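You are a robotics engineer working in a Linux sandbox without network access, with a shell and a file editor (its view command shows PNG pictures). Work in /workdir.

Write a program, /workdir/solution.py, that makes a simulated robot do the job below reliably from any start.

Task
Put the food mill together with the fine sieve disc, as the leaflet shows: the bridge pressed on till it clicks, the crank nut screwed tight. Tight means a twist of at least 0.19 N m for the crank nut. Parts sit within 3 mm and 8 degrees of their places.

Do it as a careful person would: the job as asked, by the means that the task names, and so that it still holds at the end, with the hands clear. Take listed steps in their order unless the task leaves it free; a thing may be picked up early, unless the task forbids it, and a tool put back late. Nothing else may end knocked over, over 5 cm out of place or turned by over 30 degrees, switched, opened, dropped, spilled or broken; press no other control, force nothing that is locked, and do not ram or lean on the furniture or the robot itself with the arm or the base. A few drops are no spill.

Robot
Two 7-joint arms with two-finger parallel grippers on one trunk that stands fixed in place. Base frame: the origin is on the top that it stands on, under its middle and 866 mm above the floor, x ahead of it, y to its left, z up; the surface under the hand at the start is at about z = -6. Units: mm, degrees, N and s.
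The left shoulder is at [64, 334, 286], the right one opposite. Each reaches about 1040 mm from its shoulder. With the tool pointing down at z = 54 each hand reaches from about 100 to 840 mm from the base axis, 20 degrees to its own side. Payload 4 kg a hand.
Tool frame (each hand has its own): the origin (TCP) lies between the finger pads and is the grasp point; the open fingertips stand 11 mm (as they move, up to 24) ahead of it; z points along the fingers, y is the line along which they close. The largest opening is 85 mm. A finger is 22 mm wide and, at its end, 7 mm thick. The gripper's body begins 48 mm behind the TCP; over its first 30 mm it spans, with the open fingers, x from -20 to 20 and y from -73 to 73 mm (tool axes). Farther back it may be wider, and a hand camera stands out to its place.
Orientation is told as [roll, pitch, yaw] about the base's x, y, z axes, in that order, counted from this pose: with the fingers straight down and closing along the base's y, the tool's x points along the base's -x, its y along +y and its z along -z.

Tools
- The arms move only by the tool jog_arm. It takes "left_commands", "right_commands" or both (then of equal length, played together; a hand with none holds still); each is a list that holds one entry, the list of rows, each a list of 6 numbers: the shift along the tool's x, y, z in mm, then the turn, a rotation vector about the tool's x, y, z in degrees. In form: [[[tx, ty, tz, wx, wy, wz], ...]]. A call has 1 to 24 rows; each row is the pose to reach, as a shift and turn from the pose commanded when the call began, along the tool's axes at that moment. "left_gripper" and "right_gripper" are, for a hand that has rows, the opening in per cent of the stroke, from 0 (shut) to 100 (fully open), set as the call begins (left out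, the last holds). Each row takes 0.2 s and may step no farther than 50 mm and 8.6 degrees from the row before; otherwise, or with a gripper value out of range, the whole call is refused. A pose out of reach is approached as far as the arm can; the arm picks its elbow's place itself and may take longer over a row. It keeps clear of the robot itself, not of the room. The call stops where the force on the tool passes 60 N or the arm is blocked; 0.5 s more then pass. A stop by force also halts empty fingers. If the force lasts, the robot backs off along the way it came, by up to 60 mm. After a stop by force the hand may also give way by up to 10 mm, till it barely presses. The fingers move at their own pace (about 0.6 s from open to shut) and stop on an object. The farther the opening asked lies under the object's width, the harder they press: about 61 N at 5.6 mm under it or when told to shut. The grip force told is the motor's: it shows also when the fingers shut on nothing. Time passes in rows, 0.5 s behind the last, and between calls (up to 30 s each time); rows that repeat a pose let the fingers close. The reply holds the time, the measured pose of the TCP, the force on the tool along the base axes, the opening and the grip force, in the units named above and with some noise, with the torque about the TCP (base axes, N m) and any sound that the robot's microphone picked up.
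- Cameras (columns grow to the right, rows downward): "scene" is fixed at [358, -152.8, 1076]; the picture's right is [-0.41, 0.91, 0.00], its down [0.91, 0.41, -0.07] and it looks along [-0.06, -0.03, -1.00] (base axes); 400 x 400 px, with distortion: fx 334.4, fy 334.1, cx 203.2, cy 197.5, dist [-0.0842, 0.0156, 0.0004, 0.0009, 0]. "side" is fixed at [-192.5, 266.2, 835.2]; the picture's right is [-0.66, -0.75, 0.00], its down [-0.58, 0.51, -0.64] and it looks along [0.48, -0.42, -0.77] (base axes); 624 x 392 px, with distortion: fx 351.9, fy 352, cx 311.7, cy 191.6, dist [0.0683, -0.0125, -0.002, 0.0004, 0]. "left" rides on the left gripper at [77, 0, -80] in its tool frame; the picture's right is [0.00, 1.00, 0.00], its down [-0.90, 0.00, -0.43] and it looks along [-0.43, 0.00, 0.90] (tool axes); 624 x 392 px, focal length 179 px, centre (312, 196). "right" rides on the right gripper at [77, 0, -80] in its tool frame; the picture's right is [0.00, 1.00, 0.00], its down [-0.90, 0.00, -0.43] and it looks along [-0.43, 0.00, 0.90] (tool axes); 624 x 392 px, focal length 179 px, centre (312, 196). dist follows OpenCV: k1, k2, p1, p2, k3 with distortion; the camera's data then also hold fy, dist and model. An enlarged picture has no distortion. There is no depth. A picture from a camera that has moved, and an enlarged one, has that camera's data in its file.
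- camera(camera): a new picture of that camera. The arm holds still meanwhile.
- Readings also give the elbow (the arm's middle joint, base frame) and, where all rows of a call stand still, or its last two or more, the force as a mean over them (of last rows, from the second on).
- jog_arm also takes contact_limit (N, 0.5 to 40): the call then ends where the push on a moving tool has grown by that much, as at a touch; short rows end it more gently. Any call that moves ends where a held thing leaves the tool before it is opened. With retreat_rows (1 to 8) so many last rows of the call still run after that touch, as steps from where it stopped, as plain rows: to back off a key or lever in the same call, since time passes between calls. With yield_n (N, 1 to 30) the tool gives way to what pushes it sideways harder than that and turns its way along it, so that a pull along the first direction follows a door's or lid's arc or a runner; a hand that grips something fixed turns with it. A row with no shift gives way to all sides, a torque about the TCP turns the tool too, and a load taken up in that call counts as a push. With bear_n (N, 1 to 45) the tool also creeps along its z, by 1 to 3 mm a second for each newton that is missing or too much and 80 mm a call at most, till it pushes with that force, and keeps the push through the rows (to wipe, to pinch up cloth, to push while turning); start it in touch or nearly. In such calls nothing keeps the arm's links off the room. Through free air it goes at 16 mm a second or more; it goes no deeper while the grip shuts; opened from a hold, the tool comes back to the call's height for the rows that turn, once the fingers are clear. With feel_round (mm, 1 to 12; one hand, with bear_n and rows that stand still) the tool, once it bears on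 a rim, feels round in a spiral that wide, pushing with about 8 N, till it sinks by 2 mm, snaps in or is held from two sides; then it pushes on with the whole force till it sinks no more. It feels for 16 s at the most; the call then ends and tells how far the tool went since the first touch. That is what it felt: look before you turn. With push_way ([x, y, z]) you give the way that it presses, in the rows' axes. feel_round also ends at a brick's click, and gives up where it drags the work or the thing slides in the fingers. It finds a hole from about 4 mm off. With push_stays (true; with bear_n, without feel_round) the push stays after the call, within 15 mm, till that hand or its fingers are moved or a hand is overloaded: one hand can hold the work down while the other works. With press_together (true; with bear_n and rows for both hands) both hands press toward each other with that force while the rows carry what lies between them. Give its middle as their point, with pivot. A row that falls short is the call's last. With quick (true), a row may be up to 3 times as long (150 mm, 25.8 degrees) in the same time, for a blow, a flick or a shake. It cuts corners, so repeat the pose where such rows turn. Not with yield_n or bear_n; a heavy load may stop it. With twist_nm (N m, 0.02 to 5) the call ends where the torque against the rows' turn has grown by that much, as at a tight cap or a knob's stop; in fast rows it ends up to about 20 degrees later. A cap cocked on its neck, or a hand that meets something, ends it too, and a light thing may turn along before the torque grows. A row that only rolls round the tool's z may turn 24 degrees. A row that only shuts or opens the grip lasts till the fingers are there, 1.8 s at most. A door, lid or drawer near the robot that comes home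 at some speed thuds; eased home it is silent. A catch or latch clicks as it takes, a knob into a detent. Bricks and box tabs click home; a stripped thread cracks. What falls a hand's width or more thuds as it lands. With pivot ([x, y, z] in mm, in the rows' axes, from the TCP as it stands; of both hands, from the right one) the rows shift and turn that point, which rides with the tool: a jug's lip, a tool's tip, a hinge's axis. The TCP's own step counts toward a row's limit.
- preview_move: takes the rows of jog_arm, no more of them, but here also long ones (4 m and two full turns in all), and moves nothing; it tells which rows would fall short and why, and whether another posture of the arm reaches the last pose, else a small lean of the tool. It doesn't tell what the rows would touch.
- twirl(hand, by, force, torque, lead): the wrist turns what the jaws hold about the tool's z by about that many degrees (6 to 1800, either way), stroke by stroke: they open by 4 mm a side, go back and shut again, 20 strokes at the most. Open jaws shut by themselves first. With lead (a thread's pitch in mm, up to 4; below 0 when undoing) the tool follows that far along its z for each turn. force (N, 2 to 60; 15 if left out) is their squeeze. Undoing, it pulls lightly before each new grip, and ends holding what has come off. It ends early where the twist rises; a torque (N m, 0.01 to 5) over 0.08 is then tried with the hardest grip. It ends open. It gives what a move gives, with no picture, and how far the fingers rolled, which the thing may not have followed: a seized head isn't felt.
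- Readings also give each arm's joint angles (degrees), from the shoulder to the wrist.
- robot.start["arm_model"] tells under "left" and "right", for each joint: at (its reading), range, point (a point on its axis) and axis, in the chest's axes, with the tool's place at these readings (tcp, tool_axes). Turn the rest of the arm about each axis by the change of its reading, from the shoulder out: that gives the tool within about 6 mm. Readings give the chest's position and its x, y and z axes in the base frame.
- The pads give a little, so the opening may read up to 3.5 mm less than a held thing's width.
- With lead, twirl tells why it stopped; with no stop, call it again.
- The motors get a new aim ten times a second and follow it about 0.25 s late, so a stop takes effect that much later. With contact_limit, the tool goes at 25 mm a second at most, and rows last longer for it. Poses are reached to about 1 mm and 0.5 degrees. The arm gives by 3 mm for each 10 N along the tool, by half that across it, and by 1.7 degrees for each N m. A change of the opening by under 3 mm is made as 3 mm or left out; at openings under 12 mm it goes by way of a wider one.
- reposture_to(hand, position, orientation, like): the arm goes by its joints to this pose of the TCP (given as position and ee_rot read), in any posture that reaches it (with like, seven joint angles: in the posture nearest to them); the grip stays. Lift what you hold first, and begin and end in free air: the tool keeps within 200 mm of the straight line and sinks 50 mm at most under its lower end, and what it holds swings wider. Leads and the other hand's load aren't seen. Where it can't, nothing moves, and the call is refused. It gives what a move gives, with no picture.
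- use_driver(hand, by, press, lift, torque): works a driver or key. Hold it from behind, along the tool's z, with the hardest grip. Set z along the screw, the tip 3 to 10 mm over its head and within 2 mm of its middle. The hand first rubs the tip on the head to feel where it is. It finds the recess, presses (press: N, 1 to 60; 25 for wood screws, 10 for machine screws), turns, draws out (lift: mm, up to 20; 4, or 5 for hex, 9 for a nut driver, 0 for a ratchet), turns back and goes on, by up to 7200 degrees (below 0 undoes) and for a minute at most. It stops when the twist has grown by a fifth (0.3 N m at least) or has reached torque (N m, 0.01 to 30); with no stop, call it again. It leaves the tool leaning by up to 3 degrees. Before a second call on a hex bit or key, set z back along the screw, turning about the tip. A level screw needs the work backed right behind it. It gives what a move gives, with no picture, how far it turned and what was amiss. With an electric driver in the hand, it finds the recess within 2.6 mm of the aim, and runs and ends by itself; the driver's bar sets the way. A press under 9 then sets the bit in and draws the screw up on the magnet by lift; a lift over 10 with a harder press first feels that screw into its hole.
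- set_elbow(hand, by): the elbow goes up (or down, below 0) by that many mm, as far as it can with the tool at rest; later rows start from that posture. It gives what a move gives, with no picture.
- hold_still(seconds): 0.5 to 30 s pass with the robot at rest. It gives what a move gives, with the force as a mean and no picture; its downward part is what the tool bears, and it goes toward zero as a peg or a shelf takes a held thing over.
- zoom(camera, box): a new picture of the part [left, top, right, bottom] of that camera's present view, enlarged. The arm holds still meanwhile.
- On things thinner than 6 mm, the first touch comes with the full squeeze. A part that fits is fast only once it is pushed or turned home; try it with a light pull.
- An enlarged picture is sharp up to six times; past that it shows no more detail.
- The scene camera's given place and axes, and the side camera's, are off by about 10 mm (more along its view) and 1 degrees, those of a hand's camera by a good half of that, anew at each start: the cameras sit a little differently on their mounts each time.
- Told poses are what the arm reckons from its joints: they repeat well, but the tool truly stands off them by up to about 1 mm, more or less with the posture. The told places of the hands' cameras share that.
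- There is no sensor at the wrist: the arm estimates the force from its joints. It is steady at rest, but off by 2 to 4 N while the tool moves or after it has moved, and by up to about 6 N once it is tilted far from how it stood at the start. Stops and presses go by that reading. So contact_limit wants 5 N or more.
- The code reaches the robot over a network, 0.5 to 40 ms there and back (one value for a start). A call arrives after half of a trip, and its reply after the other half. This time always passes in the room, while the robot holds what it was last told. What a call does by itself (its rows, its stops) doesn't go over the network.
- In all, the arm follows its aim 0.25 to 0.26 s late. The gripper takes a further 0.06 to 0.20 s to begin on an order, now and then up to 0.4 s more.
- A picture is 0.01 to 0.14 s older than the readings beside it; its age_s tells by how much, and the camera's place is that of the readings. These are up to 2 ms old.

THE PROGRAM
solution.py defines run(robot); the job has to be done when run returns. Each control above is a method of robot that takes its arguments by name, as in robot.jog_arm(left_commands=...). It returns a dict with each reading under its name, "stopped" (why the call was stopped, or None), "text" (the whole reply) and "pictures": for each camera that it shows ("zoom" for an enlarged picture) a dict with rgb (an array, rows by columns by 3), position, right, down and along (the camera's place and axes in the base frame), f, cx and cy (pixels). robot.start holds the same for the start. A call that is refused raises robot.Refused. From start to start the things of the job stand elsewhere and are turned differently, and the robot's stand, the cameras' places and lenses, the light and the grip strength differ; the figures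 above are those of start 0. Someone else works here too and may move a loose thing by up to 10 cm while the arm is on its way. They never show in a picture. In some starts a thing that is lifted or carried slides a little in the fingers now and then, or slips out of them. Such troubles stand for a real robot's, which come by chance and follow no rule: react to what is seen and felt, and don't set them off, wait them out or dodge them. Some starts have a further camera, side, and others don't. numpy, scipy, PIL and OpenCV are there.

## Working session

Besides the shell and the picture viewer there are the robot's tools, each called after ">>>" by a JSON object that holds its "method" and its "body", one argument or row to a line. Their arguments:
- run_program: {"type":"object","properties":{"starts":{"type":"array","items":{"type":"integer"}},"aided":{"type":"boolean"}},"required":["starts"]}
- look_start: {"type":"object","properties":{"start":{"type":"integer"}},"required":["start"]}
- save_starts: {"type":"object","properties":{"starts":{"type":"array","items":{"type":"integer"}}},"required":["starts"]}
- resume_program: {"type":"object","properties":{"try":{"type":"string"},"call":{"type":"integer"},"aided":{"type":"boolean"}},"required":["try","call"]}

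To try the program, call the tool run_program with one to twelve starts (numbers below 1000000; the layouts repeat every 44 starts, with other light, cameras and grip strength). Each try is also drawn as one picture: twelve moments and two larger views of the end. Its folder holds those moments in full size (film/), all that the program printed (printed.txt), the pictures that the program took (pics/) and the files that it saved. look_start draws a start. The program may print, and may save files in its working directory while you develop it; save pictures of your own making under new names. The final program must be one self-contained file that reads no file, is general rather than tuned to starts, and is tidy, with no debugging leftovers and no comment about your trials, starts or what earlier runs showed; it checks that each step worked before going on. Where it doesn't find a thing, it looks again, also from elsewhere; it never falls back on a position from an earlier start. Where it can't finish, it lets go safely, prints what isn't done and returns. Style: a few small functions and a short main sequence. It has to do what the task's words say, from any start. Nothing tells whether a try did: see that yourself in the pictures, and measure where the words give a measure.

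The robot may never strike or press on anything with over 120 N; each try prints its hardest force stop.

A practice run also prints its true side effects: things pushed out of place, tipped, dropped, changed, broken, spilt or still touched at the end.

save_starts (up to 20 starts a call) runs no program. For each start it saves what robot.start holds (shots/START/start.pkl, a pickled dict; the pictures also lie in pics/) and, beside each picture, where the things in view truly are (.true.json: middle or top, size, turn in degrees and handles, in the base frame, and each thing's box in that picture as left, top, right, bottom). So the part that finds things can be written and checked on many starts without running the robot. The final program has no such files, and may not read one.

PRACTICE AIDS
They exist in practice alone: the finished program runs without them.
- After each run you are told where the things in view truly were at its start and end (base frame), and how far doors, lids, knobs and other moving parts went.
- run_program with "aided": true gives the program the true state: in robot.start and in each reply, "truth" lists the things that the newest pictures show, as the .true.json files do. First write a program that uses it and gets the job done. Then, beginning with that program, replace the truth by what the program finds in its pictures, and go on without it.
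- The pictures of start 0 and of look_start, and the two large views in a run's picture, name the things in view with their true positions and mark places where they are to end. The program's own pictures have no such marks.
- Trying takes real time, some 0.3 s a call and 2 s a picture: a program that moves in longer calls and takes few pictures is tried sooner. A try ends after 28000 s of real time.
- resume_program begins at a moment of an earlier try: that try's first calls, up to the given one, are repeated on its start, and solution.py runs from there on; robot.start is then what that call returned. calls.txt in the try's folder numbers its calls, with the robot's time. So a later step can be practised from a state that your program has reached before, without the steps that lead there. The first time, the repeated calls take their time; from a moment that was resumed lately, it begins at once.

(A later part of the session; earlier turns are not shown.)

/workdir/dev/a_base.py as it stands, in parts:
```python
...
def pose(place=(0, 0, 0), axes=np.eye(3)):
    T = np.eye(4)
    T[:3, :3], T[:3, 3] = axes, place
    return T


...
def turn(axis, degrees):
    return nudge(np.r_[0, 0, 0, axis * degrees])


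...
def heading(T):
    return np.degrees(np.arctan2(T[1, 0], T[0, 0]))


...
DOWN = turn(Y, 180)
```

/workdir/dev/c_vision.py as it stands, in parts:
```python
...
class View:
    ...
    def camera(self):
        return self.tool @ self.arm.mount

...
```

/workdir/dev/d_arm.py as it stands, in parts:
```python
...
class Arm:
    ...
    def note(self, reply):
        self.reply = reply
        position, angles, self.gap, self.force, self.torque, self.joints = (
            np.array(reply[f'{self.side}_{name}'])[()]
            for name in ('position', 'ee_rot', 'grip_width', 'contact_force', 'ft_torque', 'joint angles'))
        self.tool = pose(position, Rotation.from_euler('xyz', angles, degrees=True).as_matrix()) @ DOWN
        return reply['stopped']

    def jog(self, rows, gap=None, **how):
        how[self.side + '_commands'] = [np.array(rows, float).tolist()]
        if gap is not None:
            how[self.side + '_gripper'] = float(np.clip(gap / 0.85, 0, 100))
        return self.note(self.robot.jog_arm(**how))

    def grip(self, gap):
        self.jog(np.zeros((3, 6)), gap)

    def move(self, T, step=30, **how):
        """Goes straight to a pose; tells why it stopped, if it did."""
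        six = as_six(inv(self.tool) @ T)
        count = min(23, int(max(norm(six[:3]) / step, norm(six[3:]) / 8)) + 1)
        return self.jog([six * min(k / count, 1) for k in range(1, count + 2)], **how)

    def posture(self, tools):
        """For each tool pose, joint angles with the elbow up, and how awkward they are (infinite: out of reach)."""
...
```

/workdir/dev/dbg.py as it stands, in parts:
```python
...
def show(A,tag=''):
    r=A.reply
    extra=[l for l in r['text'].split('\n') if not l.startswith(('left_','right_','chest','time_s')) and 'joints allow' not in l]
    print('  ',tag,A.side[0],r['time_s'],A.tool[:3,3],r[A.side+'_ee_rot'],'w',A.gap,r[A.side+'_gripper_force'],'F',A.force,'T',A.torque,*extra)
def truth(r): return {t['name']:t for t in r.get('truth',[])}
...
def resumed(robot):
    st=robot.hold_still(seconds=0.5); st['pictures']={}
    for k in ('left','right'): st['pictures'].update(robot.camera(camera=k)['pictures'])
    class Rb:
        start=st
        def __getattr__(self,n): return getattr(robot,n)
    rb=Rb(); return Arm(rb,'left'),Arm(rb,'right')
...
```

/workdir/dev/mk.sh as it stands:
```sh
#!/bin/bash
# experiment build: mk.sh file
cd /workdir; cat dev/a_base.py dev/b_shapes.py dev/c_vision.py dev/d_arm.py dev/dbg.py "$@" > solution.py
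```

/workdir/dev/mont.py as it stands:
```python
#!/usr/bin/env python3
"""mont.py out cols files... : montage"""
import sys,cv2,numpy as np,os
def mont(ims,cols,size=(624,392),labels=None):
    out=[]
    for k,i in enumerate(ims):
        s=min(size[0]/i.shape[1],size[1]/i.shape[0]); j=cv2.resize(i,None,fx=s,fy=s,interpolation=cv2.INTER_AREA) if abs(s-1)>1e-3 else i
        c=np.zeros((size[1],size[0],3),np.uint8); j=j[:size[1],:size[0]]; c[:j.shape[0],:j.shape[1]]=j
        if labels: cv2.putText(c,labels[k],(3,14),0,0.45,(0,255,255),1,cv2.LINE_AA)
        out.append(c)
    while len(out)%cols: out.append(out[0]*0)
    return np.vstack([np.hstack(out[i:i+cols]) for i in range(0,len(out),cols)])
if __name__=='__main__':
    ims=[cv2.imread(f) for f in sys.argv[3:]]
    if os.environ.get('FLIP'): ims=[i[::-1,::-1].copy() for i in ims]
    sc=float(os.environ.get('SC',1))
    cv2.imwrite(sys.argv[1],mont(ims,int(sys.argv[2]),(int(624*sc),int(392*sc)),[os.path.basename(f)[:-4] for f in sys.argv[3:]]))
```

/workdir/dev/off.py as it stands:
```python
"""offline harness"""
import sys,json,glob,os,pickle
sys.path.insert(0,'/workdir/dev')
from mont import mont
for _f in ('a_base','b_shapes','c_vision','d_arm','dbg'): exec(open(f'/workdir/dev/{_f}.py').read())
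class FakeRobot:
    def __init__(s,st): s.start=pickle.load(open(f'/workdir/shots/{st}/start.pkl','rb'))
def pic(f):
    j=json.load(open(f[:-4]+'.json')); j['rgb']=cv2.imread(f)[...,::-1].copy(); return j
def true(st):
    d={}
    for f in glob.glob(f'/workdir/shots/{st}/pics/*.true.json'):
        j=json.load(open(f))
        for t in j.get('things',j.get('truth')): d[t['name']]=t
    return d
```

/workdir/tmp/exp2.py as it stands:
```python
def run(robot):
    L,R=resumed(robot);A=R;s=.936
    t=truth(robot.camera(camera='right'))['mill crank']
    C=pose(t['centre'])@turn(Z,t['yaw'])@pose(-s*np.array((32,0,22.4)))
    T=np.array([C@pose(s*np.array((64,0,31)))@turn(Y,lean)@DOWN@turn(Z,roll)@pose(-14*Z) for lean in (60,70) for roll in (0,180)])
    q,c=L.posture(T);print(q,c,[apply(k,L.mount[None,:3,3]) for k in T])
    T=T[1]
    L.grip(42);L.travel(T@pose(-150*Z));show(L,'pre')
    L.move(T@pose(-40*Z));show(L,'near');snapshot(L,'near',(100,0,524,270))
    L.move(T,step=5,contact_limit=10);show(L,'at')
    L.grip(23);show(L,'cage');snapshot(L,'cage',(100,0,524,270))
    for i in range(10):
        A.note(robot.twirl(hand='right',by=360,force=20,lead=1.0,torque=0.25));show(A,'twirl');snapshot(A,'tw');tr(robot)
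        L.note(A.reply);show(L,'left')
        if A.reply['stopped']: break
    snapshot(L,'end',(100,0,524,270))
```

>>> {"method": "resume_program", "body": {
  "try": "012_start23",
  "call": 259,
  "aided": true
}}

```text
start 23: the program ran to its end; ended at 837 s after 43 calls; force stops 0; side effects: none; picture: runs/013_start23/film.png
truly, at the start (base frame, mm): food mill pan middle [382.0, 147.0, 44.0], turned -99.0 degrees; fine sieve disc middle [318.0, 422.0, 19.0], turned -10.0 degrees; mill paddle middle [307.0, -54.0, 52.0], turned -78.0 degrees; mill crank middle [327.0, -183.0, 33.0], turned -98.0 degrees; mill bridge middle [420.0, -134.0, 18.0], turned -98.0 degrees; crank nut middle [205.0, -149.0, 10.0], turned 24.0 degrees; nutcracker lever middle [735.0, 253.0, 195.0], turned to -0.0 degrees (shut 0.0, open 62.0); food mill right board middle [340.0, -123.0, 12.0], turned -98.0 degrees; hazelnut cup middle [264.0, -321.0, 30.0], turned -128.0 degrees; food mill leaflet middle [627.0, -24.0, 125.0], turned -98.0 degrees
truly, at the end (base frame, mm): food mill pan middle [381.0, 146.0, 44.0], turned -101.0 degrees; fine sieve disc middle [424.0, 138.0, 33.0], turned 167.0 degrees; mill paddle middle [431.0, 130.0, 68.0], turned -135.0 degrees; mill crank middle [447.0, 117.0, 115.0], turned -42.0 degrees; mill bridge middle [423.0, 138.0, 90.0], turned -101.0 degrees; crank nut middle [424.0, 138.0, 113.0], turned -104.0 degrees; food mill left board middle [402.0, 421.0, -2.0], turned -99.0 degrees; food mill leaflet middle [627.0, -24.0, 125.0], turned -98.0 degrees; coarse sieve disc middle [468.0, 467.0, 19.0], turned -99.0 degrees; food mill right board middle [340.0, -123.0, 12.0], turned -98.0 degrees; nutcracker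 middle [705.0, 257.0, 28.0], turned -98.0 degrees; nutcracker lever middle [735.0, 253.0, 195.0], turned to -0.0 degrees (shut 0.0, open 62.0); juice glass middle [382.0, 615.0, 33.0], turned 82.0 degrees
truly, parts that move: nutcracker lever turns from 0 (shut) to 62 (open) degrees: -0 at the start, -0 to -0 on the way, -0 at the end
l pan', [381.0, 146.0, 44.0], -100.0, 0)
   left l 678.5 [378.5 230.5 144.6] [-0.7, -60.0, -60.6] w 23.0 0.1 F [ 0.8 -5.3  0.5] T [ 0.11  0.29 -0.02] fingers rolled: 360.0 strokes: 3
   twirl r 710.3 [422.  139.7 134.5] [-1.6, 0.0, 53.3] w 37.1 0.1 F [0.2 0.2 0.9] T [0.01 0.03 0.03] fingers rolled: 360.0 strokes: 3
      TR ('k nut', [424.0, 139.0, 113.0], -104.0, 0) ('crank', [425.0, 109.0, 116.0], -90.0, 1) ('addle', [424.0, 128.0, 68.0], 178.0, 0) ('l pan', [381.0, 146.0, 44.0], -100.0, 0)
   left l 710.3 [378.5 230.5 144.6] [-0.7, -60.0, -60.6] w 23.0 0.2 F [ 0.9 -5.2  0.4] T [ 0.08  0.28 -0.04] fingers rolled: 360.0 strokes: 3
   twirl r 742.1 [422.  140.1 133.6] [-1.6, -0.2, 53.4] w 37.1 0.1 F [-0.4  0.   1.1] T [ 0.08 -0.12  0.  ] fingers rolled: 360.0 strokes: 3
      TR ('k nut', [424.0, 138.0, 113.0], -104.0, 0) ('crank', [429.0, 108.0, 115.0], -82.0, 2) ('addle', [425.0, 127.0, 68.0], -174.0, 0) ('l pan', [381.0, 146.0, 44.0], -100.0, 0)
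   left l 742.1 [378.5 230.5 144.6] [-0.7, -60.0, -60.6] w 23.0 0.1 F [ 0.8 -5.3  0.4] T [ 0.08  0.27 -0.03] fingers rolled: 360.0 strokes: 3
   twirl r 773.6 [421.8 139.6 134.7] [-1.4, -0.3, 53.2] w 37.1 0.1 F [-0.2  1.1  1.3] T [-0.23 -0.07  0.02] fingers rolled: 360.0 strokes: 3
      TR ('k nut', [424.0, 138.0, 113.0], -104.0, 0) ('crank', [437.0, 110.0, 115.0], -64.0, 2) ('addle', [428.0, 128.0, 68.0], -157.0, 0) ('l pan', [381.0, 146.0, 44.0], -101.0, 0)
   left l 773.6 [378.5 230.4 144.6] [-0.7, -60.0, -60.6] w 23.0 0.0 F [ 0.8 -5.1  0.5] T [ 0.07  0.27 -0.04] fingers rolled: 360.0 strokes: 3
   twirl r 805.4 [421.7 139.1 135.2] [-1.5, -0.2, 53.0] w 37.1 0.0 F [-0.7  0.2  0.6] T [-0.03 -0.26 -0.05] fingers rolled: 360.0 strokes: 3
      TR ('k nut', [424.0, 138.0, 113.0], -105.0, 0) ('crank', [439.0, 111.0, 115.0], -61.0, 2) ('addle', [429.0, 128.0, 68.0], -154.0, 0) ('l pan', [381.0, 146.0, 44.0], -101.0, 0)
   left l 805.4 [378.5 230.4 144.6] [-0.7, -60.0, -60.6] w 23.0 0.2 F [ 1.  -5.1  0.4] T [ 0.07  0.27 -0.06] fingers rolled: 360.0 strokes: 3
   twirl r 836.9 [423.  139.5 135.2] [-1.4, -0.2, 53.3] w 37.1 0.0 F [-0.2 -0.2  0.9] T [-0.04 -0.01  0.07] fingers rolled: 360.0 strokes: 3
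      TR ('k nut', [424.0, 138.0, 113.0], -104.0, 1) ('crank', [447.0, 117.0, 115.0], -42.0, 2) ('addle', [431.0, 130.0, 68.0], -135.0, 1) ('l pan', [381.0, 146.0, 44.0], -101.0, 0)
   left l 836.9 [378.5 230.4 144.6] [-0.7, -60.0, -60.6] w 23.0 0.0 F [ 0.8 -5.2  0.2] T [ 0.06  0.27 -0.03] fingers rolled: 360.0 strokes: 3
```

```bash
cd /workdir/runs/013_start23 && head -16 printed.txt | cut -c1-330; SC=0.75 python3 ../../dev/mont.py ../../tmp/a.png 4 ov001* ov002* ov003* ov013*
```

```text
[[   8.     59.2    55.41  148.12  -87.24  104.75 -168.17]
 [   8.     59.2    55.41  148.12  -87.24  104.75   11.83]
 [  -1.27   69.28   47.4   146.74  -84.65  113.6  -154.93]
 [  -1.27   69.28   47.4   146.74  -84.65  113.6    25.07]] [inf inf inf inf] [array([[370.55, 230.01, 234.99]]), array([[338.77, 300.46, 101.57]]), array([[361.35, 246.61, 226.06]]), array([[341.36, 295.78,  81.29]])]
   pre l 510.9 [324.4 318.8 203.4] [0.3, -59.8, -61.4] w 42.1 0.0 F [ 1.9 -4.1 -0.6] T [ 0.14  0.11 -0.17]
   near l 516.4 [369.1 244.8 153.9] [-0.6, -59.8, -60.7] w 42.1 0.1 F [ 1.  -4.  -0.5] T [-0.09  0.17  0.  ] left hand out of reach, approached as far as the arm can: row 4 (row 4: joint 4 at its end (1 is at the shoulder); short by 10.0 mm and 0.0 degrees)
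   at l 518.2 [378.5 230.6 144.7] [-0.7, -60.0, -60.6] w 42.1 0.0 F [ 0.7 -5.1 -0.4] T [ 0.01  0.19 -0.03] left hand out of reach, approached as far as the arm can: row 5 (row 5: joint 4 at its end (1 is at the shoulder); short by 6.0 mm and 1.0 degrees)
   cage l 519.5 [378.5 230.4 144.6] [-0.7, -60.0, -60.6] w 23.0 0.0 F [ 0.9 -5.  -0.3] T [ 0.02  0.21 -0.05]
   twirl r 551.6 [422.  140.8 136. ] [-0.6, -0.1, 53.4] w 38.2 0.0 F [-0.5 -1.5  0.9] T [ 0.15 -0.13 -0.03] fingers rolled: 360.0 strokes: 3
      TR ('k nut', [424.0, 139.0, 115.0], -115.0, 0) ('crank', [429.0, 109.0, 115.0], -83.0, 3) ('addle', [426.0, 129.0, 68.0], -174.0, 0) ('l pan', [382.0, 146.0, 44.0], -100.0, 0)
   left l 551.6 [378.5 230.4 144.6] [-0.7, -60.0, -60.6] w 23.0 0.0 F [ 0.8 -5.  -0.2] T [ 0.03  0.23 -0.04] fingers rolled: 360.0 strokes: 3
   twirl r 583.1 [422.7 139.8 135.8] [-1.0, -0.1, 53.6] w 37.8 0.1 F [-1.3 -0.7  0.9] T [ 0.17 -0.29  0.04] fingers rolled: 360.0 strokes: 3
      TR ('k nut', [423.0, 140.0, 115.0], -109.0, 2) ('crank', [408.0, 168.0, 114.0], 118.0, 5) ('addle', [419.0, 149.0, 68.0], 27.0, 2) ('l pan', [382.0, 147.0, 44.0], -100.0, 0)
   left l 583.1 [378.5 230.4 144.6] [-0.7, -60.0, -60.6] w 23.0 0.1 F [ 0.8 -5.3 -0.1] T [ 0.05  0.26 -0.04] fingers rolled: 360.0 strokes: 3
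   twirl r 614.9 [422.4 140.4 134.8] [-0.8, 0.0, 53.6] w 37.1 0.0 F [-0.2  0.2  0.2] T [-0.03 -0.14 -0.03] fingers rolled: 360.0 strokes: 3
      TR ('k nut', [424.0, 139.0, 114.0], -105.0, 0) ('crank', [419.0, 109.0, 116.0], -101.0, 1) ('addle', [422.0, 128.0, 68.0], 167.0, 0) ('l pan', [381.0, 146.0, 44.0], -100.0, 0)
```

View /workdir/tmp/a.png

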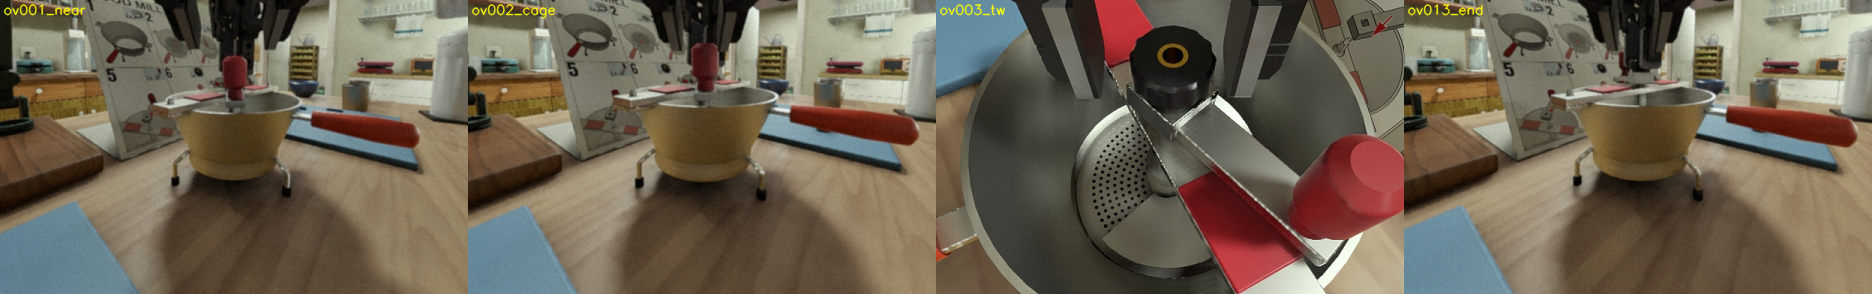

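```bash
cd /workdir && cat >> dev/off.py <<'E'
FULL={'pan':('food mill pan',(0,-44.7,-44.1)),'disc':('fine sieve disc',(0,0,16)),'paddle':('mill paddle',(0,12.3,37)),'bridge':('mill bridge',(0,0,4)),'crank':('mill crank',(32,0,22.4)),'nut':('crank nut',(0,0,7))}
def trueposes(st):
    t=true(st);s=t['food mill pan']['size'][0]/208
    return s,{n:pose(t[f]['centre'])@turn(Z,t[f]['yaw'])@pose(-s*np.array(c)) for n,(f,c) in FULL.items()}
E
cat > tmp/o4.py <<'E'
exec(open('/workdir/dev/off.py').read())
rb=FakeRobot(0);L=Arm(rb,'left');R=Arm(rb,'right')
hs=np.arange(30,190,15)
print(' '*32,hs)
for st in range(44):
    s,at=trueposes(st);P=at['pan'];row=''
    for lean in (45,55,65):
        T=np.array([pose(P[:3,3])@turn(Z,h)@pose(s*np.array((64,0,41)))@turn(Y,lean)@DOWN@turn(Z,180)@pose(-12*Z) for h in hs])
        c=np.maximum(L.posture(T)[1],L.posture(T@pose(-50*Z))[1]);row+=' '+''.join('.' if np.isinf(k) else str(min(9,int(k))) for k in c)
    t=true(st);tall=[(n[:12],int(norm(np.array(v['centre'][:2])-P[:2,3])),int(np.degrees(np.arctan2(*(np.array(v['centre'][:2])-P[:2,3])[::-1]))),int(v['foot_top_z'][1])) for n,v in t.items() if 'centre' in v and 'foot_top_z' in v and v['foot_top_z'][1]>115 and norm(np.array(v['centre'][:2])-P[:2,3])<480 and 'leafl' not in n and 'mill' not in n]
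    print('%2d'%st,P[:2,3].round(),round(heading(P)),row,tall)
E
python3 tmp/o4.py
```

```text
                                 [ 30  45  60  75  90 105 120 135 150 165 180]
 0 [388. -63.] -81  000000...00 00000....00 30000....00 []
 1 [313.  54.] -89  00001.....0 00002.....0 00001.....0 []
 2 [363.   6.] -83  00000....20 00000.....0 10000.....0 []
 3 [333. 181.] -95  00000...... 00000...... 200001..... []
 4 [323. 194.] -95  00000...... 00000...... 200001..... []
 5 [400.  86.] -107  000000....2 100001..... .00001..... []
 6 [362. -46.] -87  00000....00 00000....00 10000....00 []
 7 [416. 116.] -88  000000..... 300000..... .10000..... []
 8 [406. 180.] -93  000000..... 300000..... .10000..... []
 9 [339. 154.] -85  00000...... 00000...... 10000...... []
10 [412. 102.] -102  000000..... 300000..... .00000..... []
11 [397. 108.] -101  000000..... 200000..... .00000..... []
12 [382. 128.] -106  000001..... 100001..... 400000..... [('citrus press', 474, 45, 193)]
13 [380. 156.] -92  000000..... 100000..... .00000..... []
14 [368. 116.] -85  00000...... 00000...... 30000...... []
15 [417. 118.] -101  000000..... 300000..... .10000..... []
16 [389.  72.] -96  000001....0 10000...... 40000.....2 []
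17 [377.  15.] -84  00000.....0 00000.....0 20000.....0 []
18 [381.  56.] -104  00000.....0 00000.....0 30000.....0 []
19 [360.  74.] -97  00000.....1 00000...... 10000.....1 []
20 [328. -17.] -87  00000....00 00000....10 00001....10 []
21 [335. 104.] -101  00000...... 00000...... 10000...... []
22 [358. -17.] -93  00000....00 00000....10 10000.....0 []
23 [423. 140.] -99  000000..... 400000..... .10000..... []
24 [380.  67.] -102  00000.....0 00000.....1 30000.....1 []
25 [397.  91.] -104  000000..... 200001..... .00001..... []
26 [321. 139.] -94  00000...... 00000...... 00000...... []
27 [341. -68.] -75  00000...200 00000....00 00000....00 []
28 [321. 173.] -94  00000...... 00000...... 10000...... []
29 [375. -59.] -86  000001...00 00000....00 20000....00 []
30 [372. 147.] -82  000001..... 100001..... 400000..... []
31 [397. 134.] -98  000000..... 200000..... .00000..... []
32 [360. 133.] -96  00000...... 00000...... 30000...... []
33 [300. 125.] -101  00001...... 00000...... 00000...... []
34 [397.  55.] -84  000000....0 10000.....0 50000.....0 []
35 [355. -29.] -86  00000....00 00000....00 10000....00 []
36 [415. -36.] -75  000000...00 200001...00 .0000....10 []
37 [406. 142.] -94  000000..... 300000..... .10000..... []
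38 [374. 158.] -92  000000..... 100000..... 400000..... []
39 [256.  89.] 93  0000......1 0000......0 0000......0 []
40 [318. 201.] -75  00000...... 00000...... 200000..... []
41 [382.  87.] -83  00000...... 10000...... 30000...... []
42 [372. -62.] -67  000001...00 00000....00 20000....00 []
43 [338. 144.] -98  00000...... 00000...... 20000...... []
```

```bash
cd /workdir && sed -i 's/for lean in (60,70)/for lean in (55,)/; s/pose(-14\*Z)/pose(-12*Z)/' tmp/exp2.py && dev/mk.sh tmp/exp2.py
```

```text
(no output)
```

>>> {"method": "resume_program", "body": {
  "try": "012_start23",
  "call": 253,
  "aided": true
}}

```text
start 23: the program ran to its end; ended at 640 s after 28 calls; force stops 0; side effects: none; picture: runs/014_start23/film.png
truly, at the start (base frame, mm): food mill pan middle [382.0, 147.0, 44.0], turned -99.0 degrees; fine sieve disc middle [318.0, 422.0, 19.0], turned -10.0 degrees; mill paddle middle [307.0, -54.0, 52.0], turned -78.0 degrees; mill crank middle [327.0, -183.0, 33.0], turned -98.0 degrees; mill bridge middle [420.0, -134.0, 18.0], turned -98.0 degrees; crank nut middle [205.0, -149.0, 10.0], turned 24.0 degrees; nutcracker lever middle [735.0, 253.0, 195.0], turned to -0.0 degrees (shut 0.0, open 62.0); food mill right board middle [340.0, -123.0, 12.0], turned -98.0 degrees; hazelnut cup middle [264.0, -321.0, 30.0], turned -128.0 degrees; food mill leaflet middle [627.0, -24.0, 125.0], turned -98.0 degrees
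truly, at the end (base frame, mm): food mill pan middle [381.0, 148.0, 44.0], turned -99.0 degrees; fine sieve disc middle [423.0, 141.0, 33.0], turned 175.0 degrees; mill paddle middle [430.0, 150.0, 68.0], turned -34.0 degrees; mill crank middle [438.0, 169.0, 115.0], turned 61.0 degrees; mill bridge middle [423.0, 141.0, 90.0], turned -99.0 degrees; crank nut middle [424.0, 142.0, 113.0], turned 7.0 degrees; food mill left board middle [402.0, 421.0, -2.0], turned -99.0 degrees; food mill leaflet middle [627.0, -24.0, 125.0], turned -98.0 degrees; nutcracker middle [705.0, 257.0, 28.0], turned -98.0 degrees; coarse sieve disc middle [468.0, 467.0, 19.0], turned -99.0 degrees; nutcracker lever middle [735.0, 253.0, 195.0], turned to -0.0 degrees (shut 0.0, open 62.0); food mill right board middle [340.0, -123.0, 12.0], turned -98.0 degrees; juice glass middle [382.0, 615.0, 33.0], turned 82.0 degrees; citrus press middle [738.0, 505.0, 90.0], turned -98.0 degrees
truly, parts that move: nutcracker lever turns from 0 (shut) to 62 (open) degrees: -0 at the start, -0 to -0 on the way, -0 at the end
04.4 130. ] [0.0, -55.1, -116.0] w 23.0 0.1 F [-0.8 -2.9  0.1] T [0.09 0.26 0.01]
   twirl r 485.7 [423.7 139.8 136.5] [-0.9, -0.5, 53.9] w 38.6 0.0 F [-0.8  0.   0.7] T [-0.04 -0.17  0.07] fingers rolled: 360.0 strokes: 3
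      TR ('k nut', [425.0, 141.0, 116.0], -119.0, 1) ('crank', [439.0, 168.0, 116.0], 63.0, 1) ('addle', [430.0, 150.0, 68.0], -31.0, 1) ('l pan', [382.0, 147.0, 44.0], -99.0, 0)
   left l 485.7 [455.5 204.4 130. ] [0.0, -55.1, -116.0] w 23.0 0.0 F [-0.8 -2.8  0.2] T [0.09 0.25 0.03] fingers rolled: 360.0 strokes: 3
   twirl r 517.5 [423.8 140.2 136. ] [-0.8, -0.1, 53.6] w 38.2 0.0 F [-1.1  0.2  0. ] T [-0.17 -0.2   0.08] fingers rolled: 360.0 strokes: 3
      TR ('k nut', [424.0, 141.0, 115.0], -115.0, 0) ('crank', [438.0, 168.0, 116.0], 62.0, 1) ('addle', [430.0, 150.0, 68.0], -33.0, 0) ('l pan', [382.0, 147.0, 44.0], -99.0, 0)
   left l 517.5 [455.5 204.4 130. ] [0.0, -55.1, -116.0] w 23.0 0.1 F [-0.5 -2.8  0.1] T [0.07 0.28 0.01] fingers rolled: 360.0 strokes: 3
   twirl r 549.3 [424.  139.9 135.5] [-0.7, 0.3, 53.2] w 38.6 0.0 F [-1.2  0.   1.8] T [-0.07 -0.22 -0.02] fingers rolled: 360.0 strokes: 3
      TR ('k nut', [425.0, 141.0, 114.0], -110.0, 1) ('crank', [439.0, 168.0, 116.0], 63.0, 1) ('addle', [430.0, 149.0, 68.0], -32.0, 1) ('l pan', [382.0, 147.0, 44.0], -99.0, 0)
   left l 549.3 [455.5 204.4 130. ] [0.0, -55.1, -116.0] w 23.0 0.0 F [-0.8 -2.8  0.4] T [0.1  0.27 0.04] fingers rolled: 360.0 strokes: 3
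   twirl r 581.1 [423.5 141.8 135.2] [-0.6, 0.7, 53.1] w 37.1 0.1 F [-0.5 -1.1  1.1] T [ 0.05 -0.16  0.15] fingers rolled: 360.0 strokes: 3
      TR ('k nut', [424.0, 141.0, 113.0], -103.0, 1) ('crank', [438.0, 168.0, 116.0], 62.0, 1) ('addle', [431.0, 150.0, 68.0], -32.0, 1) ('l pan', [382.0, 147.0, 44.0], -99.0, 0)
   left l 581.1 [455.5 204.4 130. ] [0.0, -55.1, -116.0] w 23.0 0.0 F [-0.5 -3.   0.4] T [ 0.1   0.32 -0.02] fingers rolled: 360.0 strokes: 3
   twirl r 639.9 [422.8 147.1 134.9] [1.6, 0.1, -164.1] w 37.1 0.0 F [-1.8 -0.5  0.9] T [ 0.04 -0.37  0.01] fingers rolled: 188.0 strokes: 7 stopped: the twist at the wrist rose to the torque asked for
      TR ('k nut', [424.0, 142.0, 113.0], 7.0, 1) ('crank', [438.0, 169.0, 115.0], 61.0, 1) ('addle', [430.0, 150.0, 68.0], -34.0, 1) ('l pan', [381.0, 148.0, 44.0], -99.0, 0)
   left l 639.9 [455.5 204.4 130. ] [0.0, -55.1, -116.0] w 23.0 0.0 F [-0.3 -3.7  1. ] T [ 0.41  0.09 -0.17] fingers rolled: 188.0 strokes: 7 stopped: the twist at the wrist rose to the torque asked for
```

```bash
cd /workdir/runs/014_start23 && cat printed.txt | cut -c1-330; SC=0.75 python3 ../../dev/mont.py ../../tmp/a.png 4 ov001* ov002* $(ls ov* | tail -2)
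```

```text
[[-22.9   51.73 -19.23  91.84 -30.3   74.43 140.27]
 [-11.34  50.2    0.    91.84 -41.17  81.57 -29.63]] [0.29 0.  ] [array([[461.39, 223.21, 238.04]]), array([[505.84, 299.84, 111.84]])]
   pre l 448.7 [509.6 314.2 216.2] [-0.2, -54.9, -115.8] w 42.1 0.0 F [-0.1 -2.5 -1.7] T [-0.04  0.35 -0.2 ]
   near l 450.2 [469.1 232.5 152.6] [0.8, -55.2, -116.6] w 42.1 0.1 F [-0.6 -3.2  0. ] T [ 0.08  0.34 -0.09]
   at l 452.7 [455.5 204.4 130. ] [0.0, -55.1, -116.0] w 42.1 0.0 F [-0.9 -2.9 -0.1] T [0.06 0.27 0.01]
   cage l 454.0 [455.5 204.4 130. ] [0.0, -55.1, -116.0] w 23.0 0.1 F [-0.8 -2.9  0.1] T [0.09 0.26 0.01]
   twirl r 485.7 [423.7 139.8 136.5] [-0.9, -0.5, 53.9] w 38.6 0.0 F [-0.8  0.   0.7] T [-0.04 -0.17  0.07] fingers rolled: 360.0 strokes: 3
      TR ('k nut', [425.0, 141.0, 116.0], -119.0, 1) ('crank', [439.0, 168.0, 116.0], 63.0, 1) ('addle', [430.0, 150.0, 68.0], -31.0, 1) ('l pan', [382.0, 147.0, 44.0], -99.0, 0)
   left l 485.7 [455.5 204.4 130. ] [0.0, -55.1, -116.0] w 23.0 0.0 F [-0.8 -2.8  0.2] T [0.09 0.25 0.03] fingers rolled: 360.0 strokes: 3
   twirl r 517.5 [423.8 140.2 136. ] [-0.8, -0.1, 53.6] w 38.2 0.0 F [-1.1  0.2  0. ] T [-0.17 -0.2   0.08] fingers rolled: 360.0 strokes: 3
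      TR ('k nut', [424.0, 141.0, 115.0], -115.0, 0) ('crank', [438.0, 168.0, 116.0], 62.0, 1) ('addle', [430.0, 150.0, 68.0], -33.0, 0) ('l pan', [382.0, 147.0, 44.0], -99.0, 0)
   left l 517.5 [455.5 204.4 130. ] [0.0, -55.1, -116.0] w 23.0 0.1 F [-0.5 -2.8  0.1] T [0.07 0.28 0.01] fingers rolled: 360.0 strokes: 3
   twirl r 549.3 [424.  139.9 135.5] [-0.7, 0.3, 53.2] w 38.6 0.0 F [-1.2  0.   1.8] T [-0.07 -0.22 -0.02] fingers rolled: 360.0 strokes: 3
      TR ('k nut', [425.0, 141.0, 114.0], -110.0, 1) ('crank', [439.0, 168.0, 116.0], 63.0, 1) ('addle', [430.0, 149.0, 68.0], -32.0, 1) ('l pan', [382.0, 147.0, 44.0], -99.0, 0)
   left l 549.3 [455.5 204.4 130. ] [0.0, -55.1, -116.0] w 23.0 0.0 F [-0.8 -2.8  0.4] T [0.1  0.27 0.04] fingers rolled: 360.0 strokes: 3
   twirl r 581.1 [423.5 141.8 135.2] [-0.6, 0.7, 53.1] w 37.1 0.1 F [-0.5 -1.1  1.1] T [ 0.05 -0.16  0.15] fingers rolled: 360.0 strokes: 3
      TR ('k nut', [424.0, 141.0, 113.0], -103.0, 1) ('crank', [438.0, 168.0, 116.0], 62.0, 1) ('addle', [431.0, 150.0, 68.0], -32.0, 1) ('l pan', [382.0, 147.0, 44.0], -99.0, 0)
   left l 581.1 [455.5 204.4 130. ] [0.0, -55.1, -116.0] w 23.0 0.0 F [-0.5 -3.   0.4] T [ 0.1   0.32 -0.02] fingers rolled: 360.0 strokes: 3
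   twirl r 639.9 [422.8 147.1 134.9] [1.6, 0.1, -164.1] w 37.1 0.0 F [-1.8 -0.5  0.9] T [ 0.04 -0.37  0.01] fingers rolled: 188.0 strokes: 7 stopped: the twist at the wrist rose to the torque asked for
      TR ('k nut', [424.0, 142.0, 113.0], 7.0, 1) ('crank', [438.0, 169.0, 115.0], 61.0, 1) ('addle', [430.0, 150.0, 68.0], -34.0, 1) ('l pan', [381.0, 148.0, 44.0], -99.0, 0)
   left l 639.9 [455.5 204.4 130. ] [0.0, -55.1, -116.0] w 23.0 0.0 F [-0.3 -3.7  1. ] T [ 0.41  0.09 -0.17] fingers rolled: 188.0 strokes: 7 stopped: the twist at the wrist rose to the torque asked for
```

View /workdir/tmp/a.png

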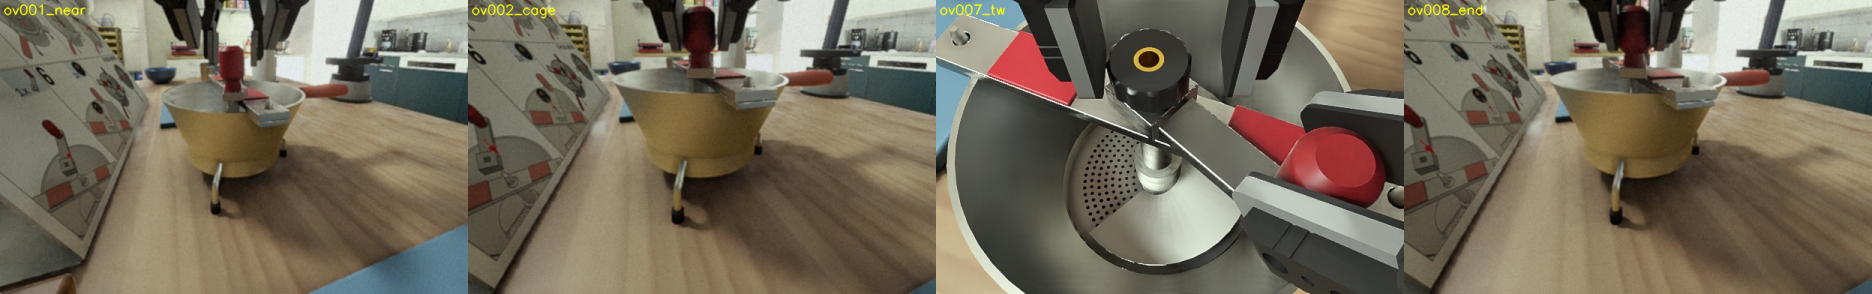

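```bash
cd /workdir && tail -9 runs/014_start23/calls.txt | tr '\n' ';'; cat > tmp/exp3.py <<'E'
def run(robot):
    L,R=resumed(robot);A=R
    A.move(pose((423.8,141,135.2))@turn(Z,53)@DOWN);A.jog([[0,0,0,0,0,-24*k] for k in (1,2,3,3)]);show(A)
    A.grip(0)
    def rd(tag):
        r=robot.hold_still(seconds=1);A.note(r);L.note(r)
        t=truth(robot.camera(camera='right'))
        print(tag,r['right_ee_rot'][2],'w',A.gap,'RT',A.torque[2],'RF',r['right_mean force'],'LF',r['left_mean force'],'tang %.2f'%(np.array(r['left_mean force'])@turn(Z,62-90)[:3,0]),'nut',t['crank nut']['yaw'],t['crank nut']['centre'],'crank',t['mill crank']['yaw'],t['food mill pan']['centre'][:2])
    rd('0')
    for i in range(26):
        d=24 if i<6 else 8
        A.jog([[0,0,0,0,0,d]]*2);h=[l for l in A.reply['text'].split('\n') if 'heard' in l or 'stopp' in l];rd(str(h))
    A.grip(38);rd('open')
E
dev/mk.sh tmp/exp3.py
```

```text
273 549.4 s zoom;274 549.4 s camera;275 581.1 s twirl;276 581.1 s zoom;277 581.2 s camera;278 639.9 s twirl;279 639.9 s zoom;280 640.0 s camera;281 640.0 s zoom;
```

>>> {"method": "resume_program", "body": {
  "try": "014_start23",
  "call": 277,
  "aided": true
}}

```text
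start 23: the program ran to its end; ended at 654 s after 89 calls; force stops 0; side effects: none; picture: runs/015_start23/film.png
truly, at the start (base frame, mm): food mill pan middle [382.0, 147.0, 44.0], turned -99.0 degrees; fine sieve disc middle [318.0, 422.0, 19.0], turned -10.0 degrees; mill paddle middle [307.0, -54.0, 52.0], turned -78.0 degrees; mill crank middle [327.0, -183.0, 33.0], turned -98.0 degrees; mill bridge middle [420.0, -134.0, 18.0], turned -98.0 degrees; crank nut middle [205.0, -149.0, 10.0], turned 24.0 degrees; nutcracker lever middle [735.0, 253.0, 195.0], turned to -0.0 degrees (shut 0.0, open 62.0); food mill right board middle [340.0, -123.0, 12.0], turned -98.0 degrees; hazelnut cup middle [264.0, -321.0, 30.0], turned -128.0 degrees; food mill leaflet middle [627.0, -24.0, 125.0], turned -98.0 degrees
truly, at the end (base frame, mm): food mill pan middle [381.0, 147.0, 44.0], turned -99.0 degrees; fine sieve disc middle [423.0, 141.0, 33.0], turned 173.0 degrees; mill paddle middle [429.0, 150.0, 68.0], turned -34.0 degrees; mill crank middle [438.0, 168.0, 116.0], turned 61.0 degrees; mill bridge middle [423.0, 141.0, 90.0], turned -99.0 degrees; crank nut middle [423.0, 142.0, 113.0], turned 151.0 degrees; food mill left board middle [402.0, 421.0, -2.0], turned -99.0 degrees; food mill leaflet middle [627.0, -24.0, 125.0], turned -98.0 degrees; nutcracker middle [705.0, 257.0, 28.0], turned -98.0 degrees; coarse sieve disc middle [468.0, 467.0, 19.0], turned -99.0 degrees; nutcracker lever middle [735.0, 253.0, 195.0], turned to -0.0 degrees (shut 0.0, open 62.0); food mill right board middle [340.0, -123.0, 12.0], turned -98.0 degrees; juice glass middle [382.0, 615.0, 33.0], turned 82.0 degrees; citrus press middle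 [738.0, 505.0, 90.0], turned -98.0 degrees
truly, parts that move: nutcracker lever turns from 0 (shut) to 62 (open) degrees: -0 at the start, -0 to -0 on the way, -0 at the end
, 141.0, 113.0] crank 59.0 [381.0, 147.0]
[] 16.3 w 26.1 RT 0.16 RF [-2.42, 1.66, 0.78] LF [2.06, -4.54, 0.34] tang 3.95 nut 150.0 [423.0, 141.0, 113.0] crank 59.0 [381.0, 147.0]
[] 16.3 w 26.1 RT 0.15 RF [-2.4, 1.66, 0.78] LF [1.88, -4.34, 0.41] tang 3.70 nut 150.0 [423.0, 141.0, 113.0] crank 60.0 [381.0, 147.0]
[] 16.3 w 26.1 RT 0.13 RF [-2.41, 1.63, 0.76] LF [1.68, -4.19, 0.46] tang 3.45 nut 150.0 [423.0, 141.0, 113.0] crank 60.0 [381.0, 147.0]
[] 16.3 w 26.1 RT 0.14 RF [-2.39, 1.67, 0.76] LF [1.62, -4.06, 0.51] tang 3.34 nut 150.0 [423.0, 141.0, 113.0] crank 60.0 [381.0, 147.0]
[] 16.3 w 26.1 RT 0.14 RF [-2.4, 1.6, 0.73] LF [1.71, -3.91, 0.48] tang 3.35 nut 150.0 [423.0, 141.0, 113.0] crank 60.0 [381.0, 147.0]
[] 16.3 w 26.1 RT 0.13 RF [-2.51, 1.44, 0.75] LF [1.77, -3.75, 0.49] tang 3.32 nut 150.0 [423.0, 141.0, 113.0] crank 60.0 [381.0, 147.0]
[] 16.2 w 26.1 RT 0.13 RF [-2.55, 1.35, 0.77] LF [1.81, -3.6, 0.38] tang 3.29 nut 150.0 [423.0, 141.0, 113.0] crank 60.0 [381.0, 147.0]
[] 16.2 w 26.1 RT 0.14 RF [-2.58, 1.31, 0.77] LF [1.81, -3.62, 0.39] tang 3.30 nut 150.0 [423.0, 141.0, 113.0] crank 60.0 [381.0, 147.0]
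[] 16.2 w 26.1 RT 0.13 RF [-2.59, 1.29, 0.73] LF [1.78, -3.62, 0.37] tang 3.27 nut 150.0 [423.0, 141.0, 113.0] crank 60.0 [381.0, 147.0]
[] 16.2 w 26.1 RT 0.13 RF [-2.6, 1.2, 0.76] LF [1.85, -3.63, 0.36] tang 3.34 nut 150.0 [423.0, 141.0, 113.0] crank 60.0 [381.0, 147.0]
[] 16.2 w 26.1 RT 0.14 RF [-2.62, 1.15, 0.76] LF [1.8, -3.62, 0.37] tang 3.29 nut 150.0 [423.0, 141.0, 113.0] crank 60.0 [381.0, 147.0]
[] 16.2 w 26.1 RT 0.13 RF [-2.59, 1.09, 0.78] LF [1.75, -3.57, 0.34] tang 3.22 nut 150.0 [423.0, 141.0, 113.0] crank 60.0 [381.0, 147.0]
[] 16.2 w 26.1 RT 0.13 RF [-2.59, 1.13, 0.78] LF [1.77, -3.57, 0.35] tang 3.24 nut 150.0 [423.0, 141.0, 113.0] crank 60.0 [381.0, 147.0]
[] 16.2 w 26.1 RT 0.1 RF [-1.58, 0.59, 0.82] LF [1.27, -3.49, 0.38] tang 2.76 nut 150.0 [423.0, 141.0, 113.0] crank 60.0 [381.0, 147.0]
[] 16.2 w 26.1 RT 0.1 RF [-1.47, 0.47, 0.82] LF [1.13, -3.53, 0.35] tang 2.65 nut 150.0 [423.0, 141.0, 113.0] crank 60.0 [381.0, 147.0]
[] 16.2 w 26.1 RT 0.1 RF [-1.45, 0.52, 0.82] LF [1.04, -3.52, 0.36] tang 2.57 nut 150.0 [423.0, 141.0, 113.0] crank 60.0 [381.0, 147.0]
[] 16.2 w 26.1 RT 0.09 RF [-1.47, 0.53, 0.77] LF [1.0, -3.51, 0.38] tang 2.53 nut 150.0 [423.0, 141.0, 113.0] crank 60.0 [381.0, 147.0]
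open 16.0 w 37.8 RT 0.02 RF [-0.32, 0.42, 0.58] LF [-0.43, -3.12, 0.32] tang 1.09 nut 151.0 [423.0, 142.0, 113.0] crank 61.0 [381.0, 147.0]
```

```bash
cd /workdir/runs/015_start23 && head -14 printed.txt | cut -c1-230
```

```text
    r 584.8 [424.  141.4 135. ] [-0.3, 0.2, 125.0] w 37.1 0.1 F [-0.7 -0.5  1.6] T [-0.03 -0.2   0.  ]
0 125.0 w 26.1 RT 0.01 RF [-0.75, -0.47, 2.03] LF [-0.54, -2.83, 0.54] tang 0.85 nut -103.0 [424.0, 141.0, 113.0] crank 62.0 [382.0, 147.0]
[] 100.9 w 26.1 RT 0.02 RF [-0.26, -0.79, 0.42] LF [-0.52, -2.83, 0.51] tang 0.87 nut -127.0 [424.0, 141.0, 113.0] crank 62.0 [382.0, 147.0]
[] 77.0 w 26.1 RT 0.02 RF [0.26, -0.54, 1.35] LF [-0.53, -2.86, 0.54] tang 0.87 nut -151.0 [424.0, 141.0, 113.0] crank 62.0 [382.0, 147.0]
[] 53.0 w 26.1 RT 0.1 RF [-0.51, -0.13, 1.16] LF [0.63, -3.86, 0.66] tang 2.37 nut -175.0 [424.0, 141.0, 113.0] crank 62.0 [382.0, 147.0]
[] 29.2 w 26.1 RT 0.28 RF [-1.94, 2.2, 0.68] LF [2.98, -5.83, 0.8] tang 5.37 nut 162.0 [423.0, 141.0, 113.0] crank 58.0 [381.0, 147.0]
[] 16.6 w 26.1 RT 0.29 RF [-2.95, 2.12, 0.79] LF [3.7, -5.96, 0.36] tang 6.06 nut 150.0 [422.0, 142.0, 113.0] crank 58.0 [381.0, 148.0]
[] 16.5 w 26.1 RT 0.26 RF [-2.9, 1.87, 0.77] LF [3.21, -5.67, 0.24] tang 5.50 nut 150.0 [422.0, 142.0, 113.0] crank 58.0 [381.0, 148.0]
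[] 16.5 w 26.1 RT 0.24 RF [-2.87, 1.62, 0.77] LF [2.86, -5.36, 0.16] tang 5.04 nut 150.0 [423.0, 141.0, 113.0] crank 59.0 [381.0, 147.0]
[] 16.4 w 26.1 RT 0.22 RF [-2.7, 1.55, 0.72] LF [2.59, -5.1, 0.13] tang 4.68 nut 150.0 [423.0, 141.0, 113.0] crank 59.0 [381.0, 147.0]
[] 16.4 w 26.1 RT 0.19 RF [-2.52, 1.57, 0.74] LF [2.27, -4.79, 0.24] tang 4.25 nut 150.0 [423.0, 141.0, 113.0] crank 59.0 [381.0, 147.0]
[] 16.3 w 26.1 RT 0.16 RF [-2.42, 1.66, 0.78] LF [2.06, -4.54, 0.34] tang 3.95 nut 150.0 [423.0, 141.0, 113.0] crank 59.0 [381.0, 147.0]
[] 16.3 w 26.1 RT 0.15 RF [-2.4, 1.66, 0.78] LF [1.88, -4.34, 0.41] tang 3.70 nut 150.0 [423.0, 141.0, 113.0] crank 60.0 [381.0, 147.0]
[] 16.3 w 26.1 RT 0.13 RF [-2.41, 1.63, 0.76] LF [1.68, -4.19, 0.46] tang 3.45 nut 150.0 [423.0, 141.0, 113.0] crank 60.0 [381.0, 147.0]
```

```bash
cd /workdir && cat > tmp/exp3.py <<'E'
def run(robot):
    L,R=resumed(robot);A=R
    A.move(pose((423.8,141,135.2))@turn(Z,53)@DOWN);A.jog([[0,0,0,0,0,-24*k] for k in list(range(1,12))+[11]]);show(A);print(A.joints)
    A.grip(0)
    def rd(tag):
        r=robot.hold_still(seconds=1);A.note(r);L.note(r)
        t=truth(robot.camera(camera='right'))
        print(tag,r['right_ee_rot'][2],'w',A.gap,'RT',A.torque[2],'Nm %.2f'%((np.array(r['left_mean force'])@turn(Z,62-90)[:3,0]-.86)*.06),'nut',t['crank nut']['yaw'],t['crank nut']['centre'],'crank',t['mill crank']['yaw'],t['food mill pan']['centre'][:2])
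    rd('0')
    for i in range(22):
        d=24 if i<2 else 10
        A.jog([[0,0,0,0,0,d]]*2);h=[l for l in A.reply['text'].split('\n') if 'heard' in l or 'stopp' in l or 'reach' in l];rd(str(h))
    A.grip(38);rd('open');A.grip(0)
    for i in range(8):
        A.jog([[0,0,0,0,0,-8]]*2);rd('undo')
E
dev/mk.sh tmp/exp3.py
```

```text
(no output)
```

>>> {"method": "resume_program", "body": {
  "try": "014_start23",
  "call": 277,
  "aided": true
}}

```text
start 23: the program ran to its end; ended at 671 s after 102 calls; force stops 0; side effects: fm crank is still touched; fm nut is still touched; picture: runs/016_start23/film.png
truly, at the start (base frame, mm): food mill pan middle [382.0, 147.0, 44.0], turned -99.0 degrees; fine sieve disc middle [318.0, 422.0, 19.0], turned -10.0 degrees; mill paddle middle [307.0, -54.0, 52.0], turned -78.0 degrees; mill crank middle [327.0, -183.0, 33.0], turned -98.0 degrees; mill bridge middle [420.0, -134.0, 18.0], turned -98.0 degrees; crank nut middle [205.0, -149.0, 10.0], turned 24.0 degrees; nutcracker lever middle [735.0, 253.0, 195.0], turned to -0.0 degrees (shut 0.0, open 62.0); food mill right board middle [340.0, -123.0, 12.0], turned -98.0 degrees; hazelnut cup middle [264.0, -321.0, 30.0], turned -128.0 degrees; food mill leaflet middle [627.0, -24.0, 125.0], turned -98.0 degrees
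truly, at the end (base frame, mm): food mill pan middle [383.0, 144.0, 44.0], turned -95.0 degrees; fine sieve disc middle [426.0, 140.0, 33.0], turned 178.0 degrees; mill paddle middle [432.0, 150.0, 68.0], turned -29.0 degrees; mill crank middle [438.0, 169.0, 116.0], turned 66.0 degrees; mill bridge middle [426.0, 140.0, 90.0], turned -95.0 degrees; crank nut middle [426.0, 142.0, 113.0], turned 111.0 degrees; food mill leaflet middle [627.0, -24.0, 125.0], turned -98.0 degrees; food mill left board middle [402.0, 421.0, -2.0], turned -99.0 degrees; nutcracker middle [705.0, 257.0, 28.0], turned -98.0 degrees; coarse sieve disc middle [468.0, 467.0, 19.0], turned -99.0 degrees; nutcracker lever middle [735.0, 253.0, 195.0], turned to -0.0 degrees (shut 0.0, open 62.0); food mill right board middle [340.0, -123.0, 12.0], turned -98.0 degrees; juice glass middle [382.0, 615.0, 33.0], turned 82.0 degrees; citrus press middle [738.0, 505.0, 90.0], turned -98.0 degrees
truly, parts that move: nutcracker lever turns from 0 (shut) to 62 (open) degrees: -0 at the start, -0 to -0 on the way, -0 at the end
 -171.0 [424.0, 140.0, 113.0] crank 62.0 [382.0, 147.0]
[] -120.8 w 25.4 RT 0.11 Nm 0.14 nut 179.0 [424.0, 140.0, 113.0] crank 61.0 [382.0, 147.0]
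[] -130.9 w 25.4 RT 0.2 Nm 0.21 nut 169.0 [423.0, 140.0, 113.0] crank 60.0 [382.0, 147.0]
[] -140.7 w 25.4 RT 0.25 Nm 0.27 nut 159.0 [423.0, 141.0, 113.0] crank 59.0 [381.0, 148.0]
[] -150.5 w 25.4 RT 0.35 Nm 0.34 nut 149.0 [422.0, 142.0, 113.0] crank 58.0 [381.0, 148.0]
[] -160.3 w 25.4 RT 0.4 Nm 0.43 nut 139.0 [422.0, 143.0, 113.0] crank 56.0 [380.0, 148.0]
[] -170.2 w 25.4 RT 0.45 Nm 0.50 nut 130.0 [421.0, 144.0, 113.0] crank 54.0 [380.0, 148.0]
[] 179.9 w 25.7 RT 0.62 Nm 0.56 nut 124.0 [420.0, 144.0, 114.0] crank 53.0 [379.0, 149.0]
[] 169.4 w 26.1 RT 0.43 Nm 0.38 nut 126.0 [420.0, 143.0, 113.0] crank 55.0 [379.0, 148.0]
[] 159.0 w 25.4 RT 0.14 Nm 0.10 nut 129.0 [421.0, 142.0, 113.0] crank 58.0 [379.0, 148.0]
[] 149.0 w 24.6 RT 0.18 Nm 0.18 nut 125.0 [421.0, 143.0, 113.0] crank 58.0 [379.0, 148.0]
[] 139.1 w 24.6 RT 0.15 Nm 0.18 nut 115.0 [421.0, 143.0, 113.0] crank 58.0 [379.0, 148.0]
[] 129.3 w 24.6 RT 0.18 Nm 0.22 nut 106.0 [421.0, 143.0, 113.0] crank 57.0 [379.0, 148.0]
[] 119.3 w 24.6 RT 0.17 Nm 0.24 nut 96.0 [421.0, 143.0, 113.0] crank 57.0 [379.0, 148.0]
[] 109.2 w 24.6 RT 0.23 Nm 0.26 nut 86.0 [421.0, 144.0, 113.0] crank 57.0 [379.0, 148.0]
[] 99.5 w 24.6 RT 0.32 Nm 0.30 nut 77.0 [421.0, 145.0, 113.0] crank 56.0 [379.0, 149.0]
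[] 89.4 w 24.2 RT 0.33 Nm 0.31 nut 67.0 [421.0, 145.0, 113.0] crank 56.0 [379.0, 149.0]
[] 79.4 w 24.2 RT 0.34 Nm 0.33 nut 57.0 [421.0, 145.0, 113.0] crank 56.0 [379.0, 149.0]
[] 69.6 w 24.2 RT 0.33 Nm 0.36 nut 47.0 [422.0, 145.0, 113.0] crank 56.0 [379.0, 149.0]
open 69.7 w 38.2 RT 0.04 Nm 0.03 nut 51.0 [422.0, 143.0, 113.0] crank 60.0 [379.0, 148.0]
undo 76.8 w 24.6 RT -0.04 Nm -0.06 nut 56.0 [424.0, 142.0, 113.0] crank 65.0 [381.0, 146.0]
undo 84.4 w 24.6 RT -0.22 Nm -0.18 nut 62.0 [426.0, 141.0, 113.0] crank 68.0 [383.0, 144.0]
undo 92.4 w 24.6 RT -0.26 Nm -0.18 nut 70.0 [426.0, 141.0, 113.0] crank 68.0 [383.0, 144.0]
undo 100.4 w 24.6 RT -0.19 Nm -0.18 nut 78.0 [426.0, 141.0, 113.0] crank 67.0 [383.0, 144.0]
undo 108.5 w 24.6 RT -0.17 Nm -0.17 nut 86.0 [426.0, 142.0, 113.0] crank 67.0 [383.0, 144.0]
undo 116.5 w 24.6 RT -0.15 Nm -0.15 nut 95.0 [425.0, 142.0, 113.0] crank 66.0 [383.0, 144.0]
undo 124.3 w 24.6 RT -0.1 Nm -0.14 nut 102.0 [425.0, 141.0, 113.0] crank 66.0 [383.0, 144.0]
undo 132.6 w 24.6 RT 0.0 Nm -0.13 nut 111.0 [426.0, 142.0, 113.0] crank 66.0 [383.0, 144.0]
```

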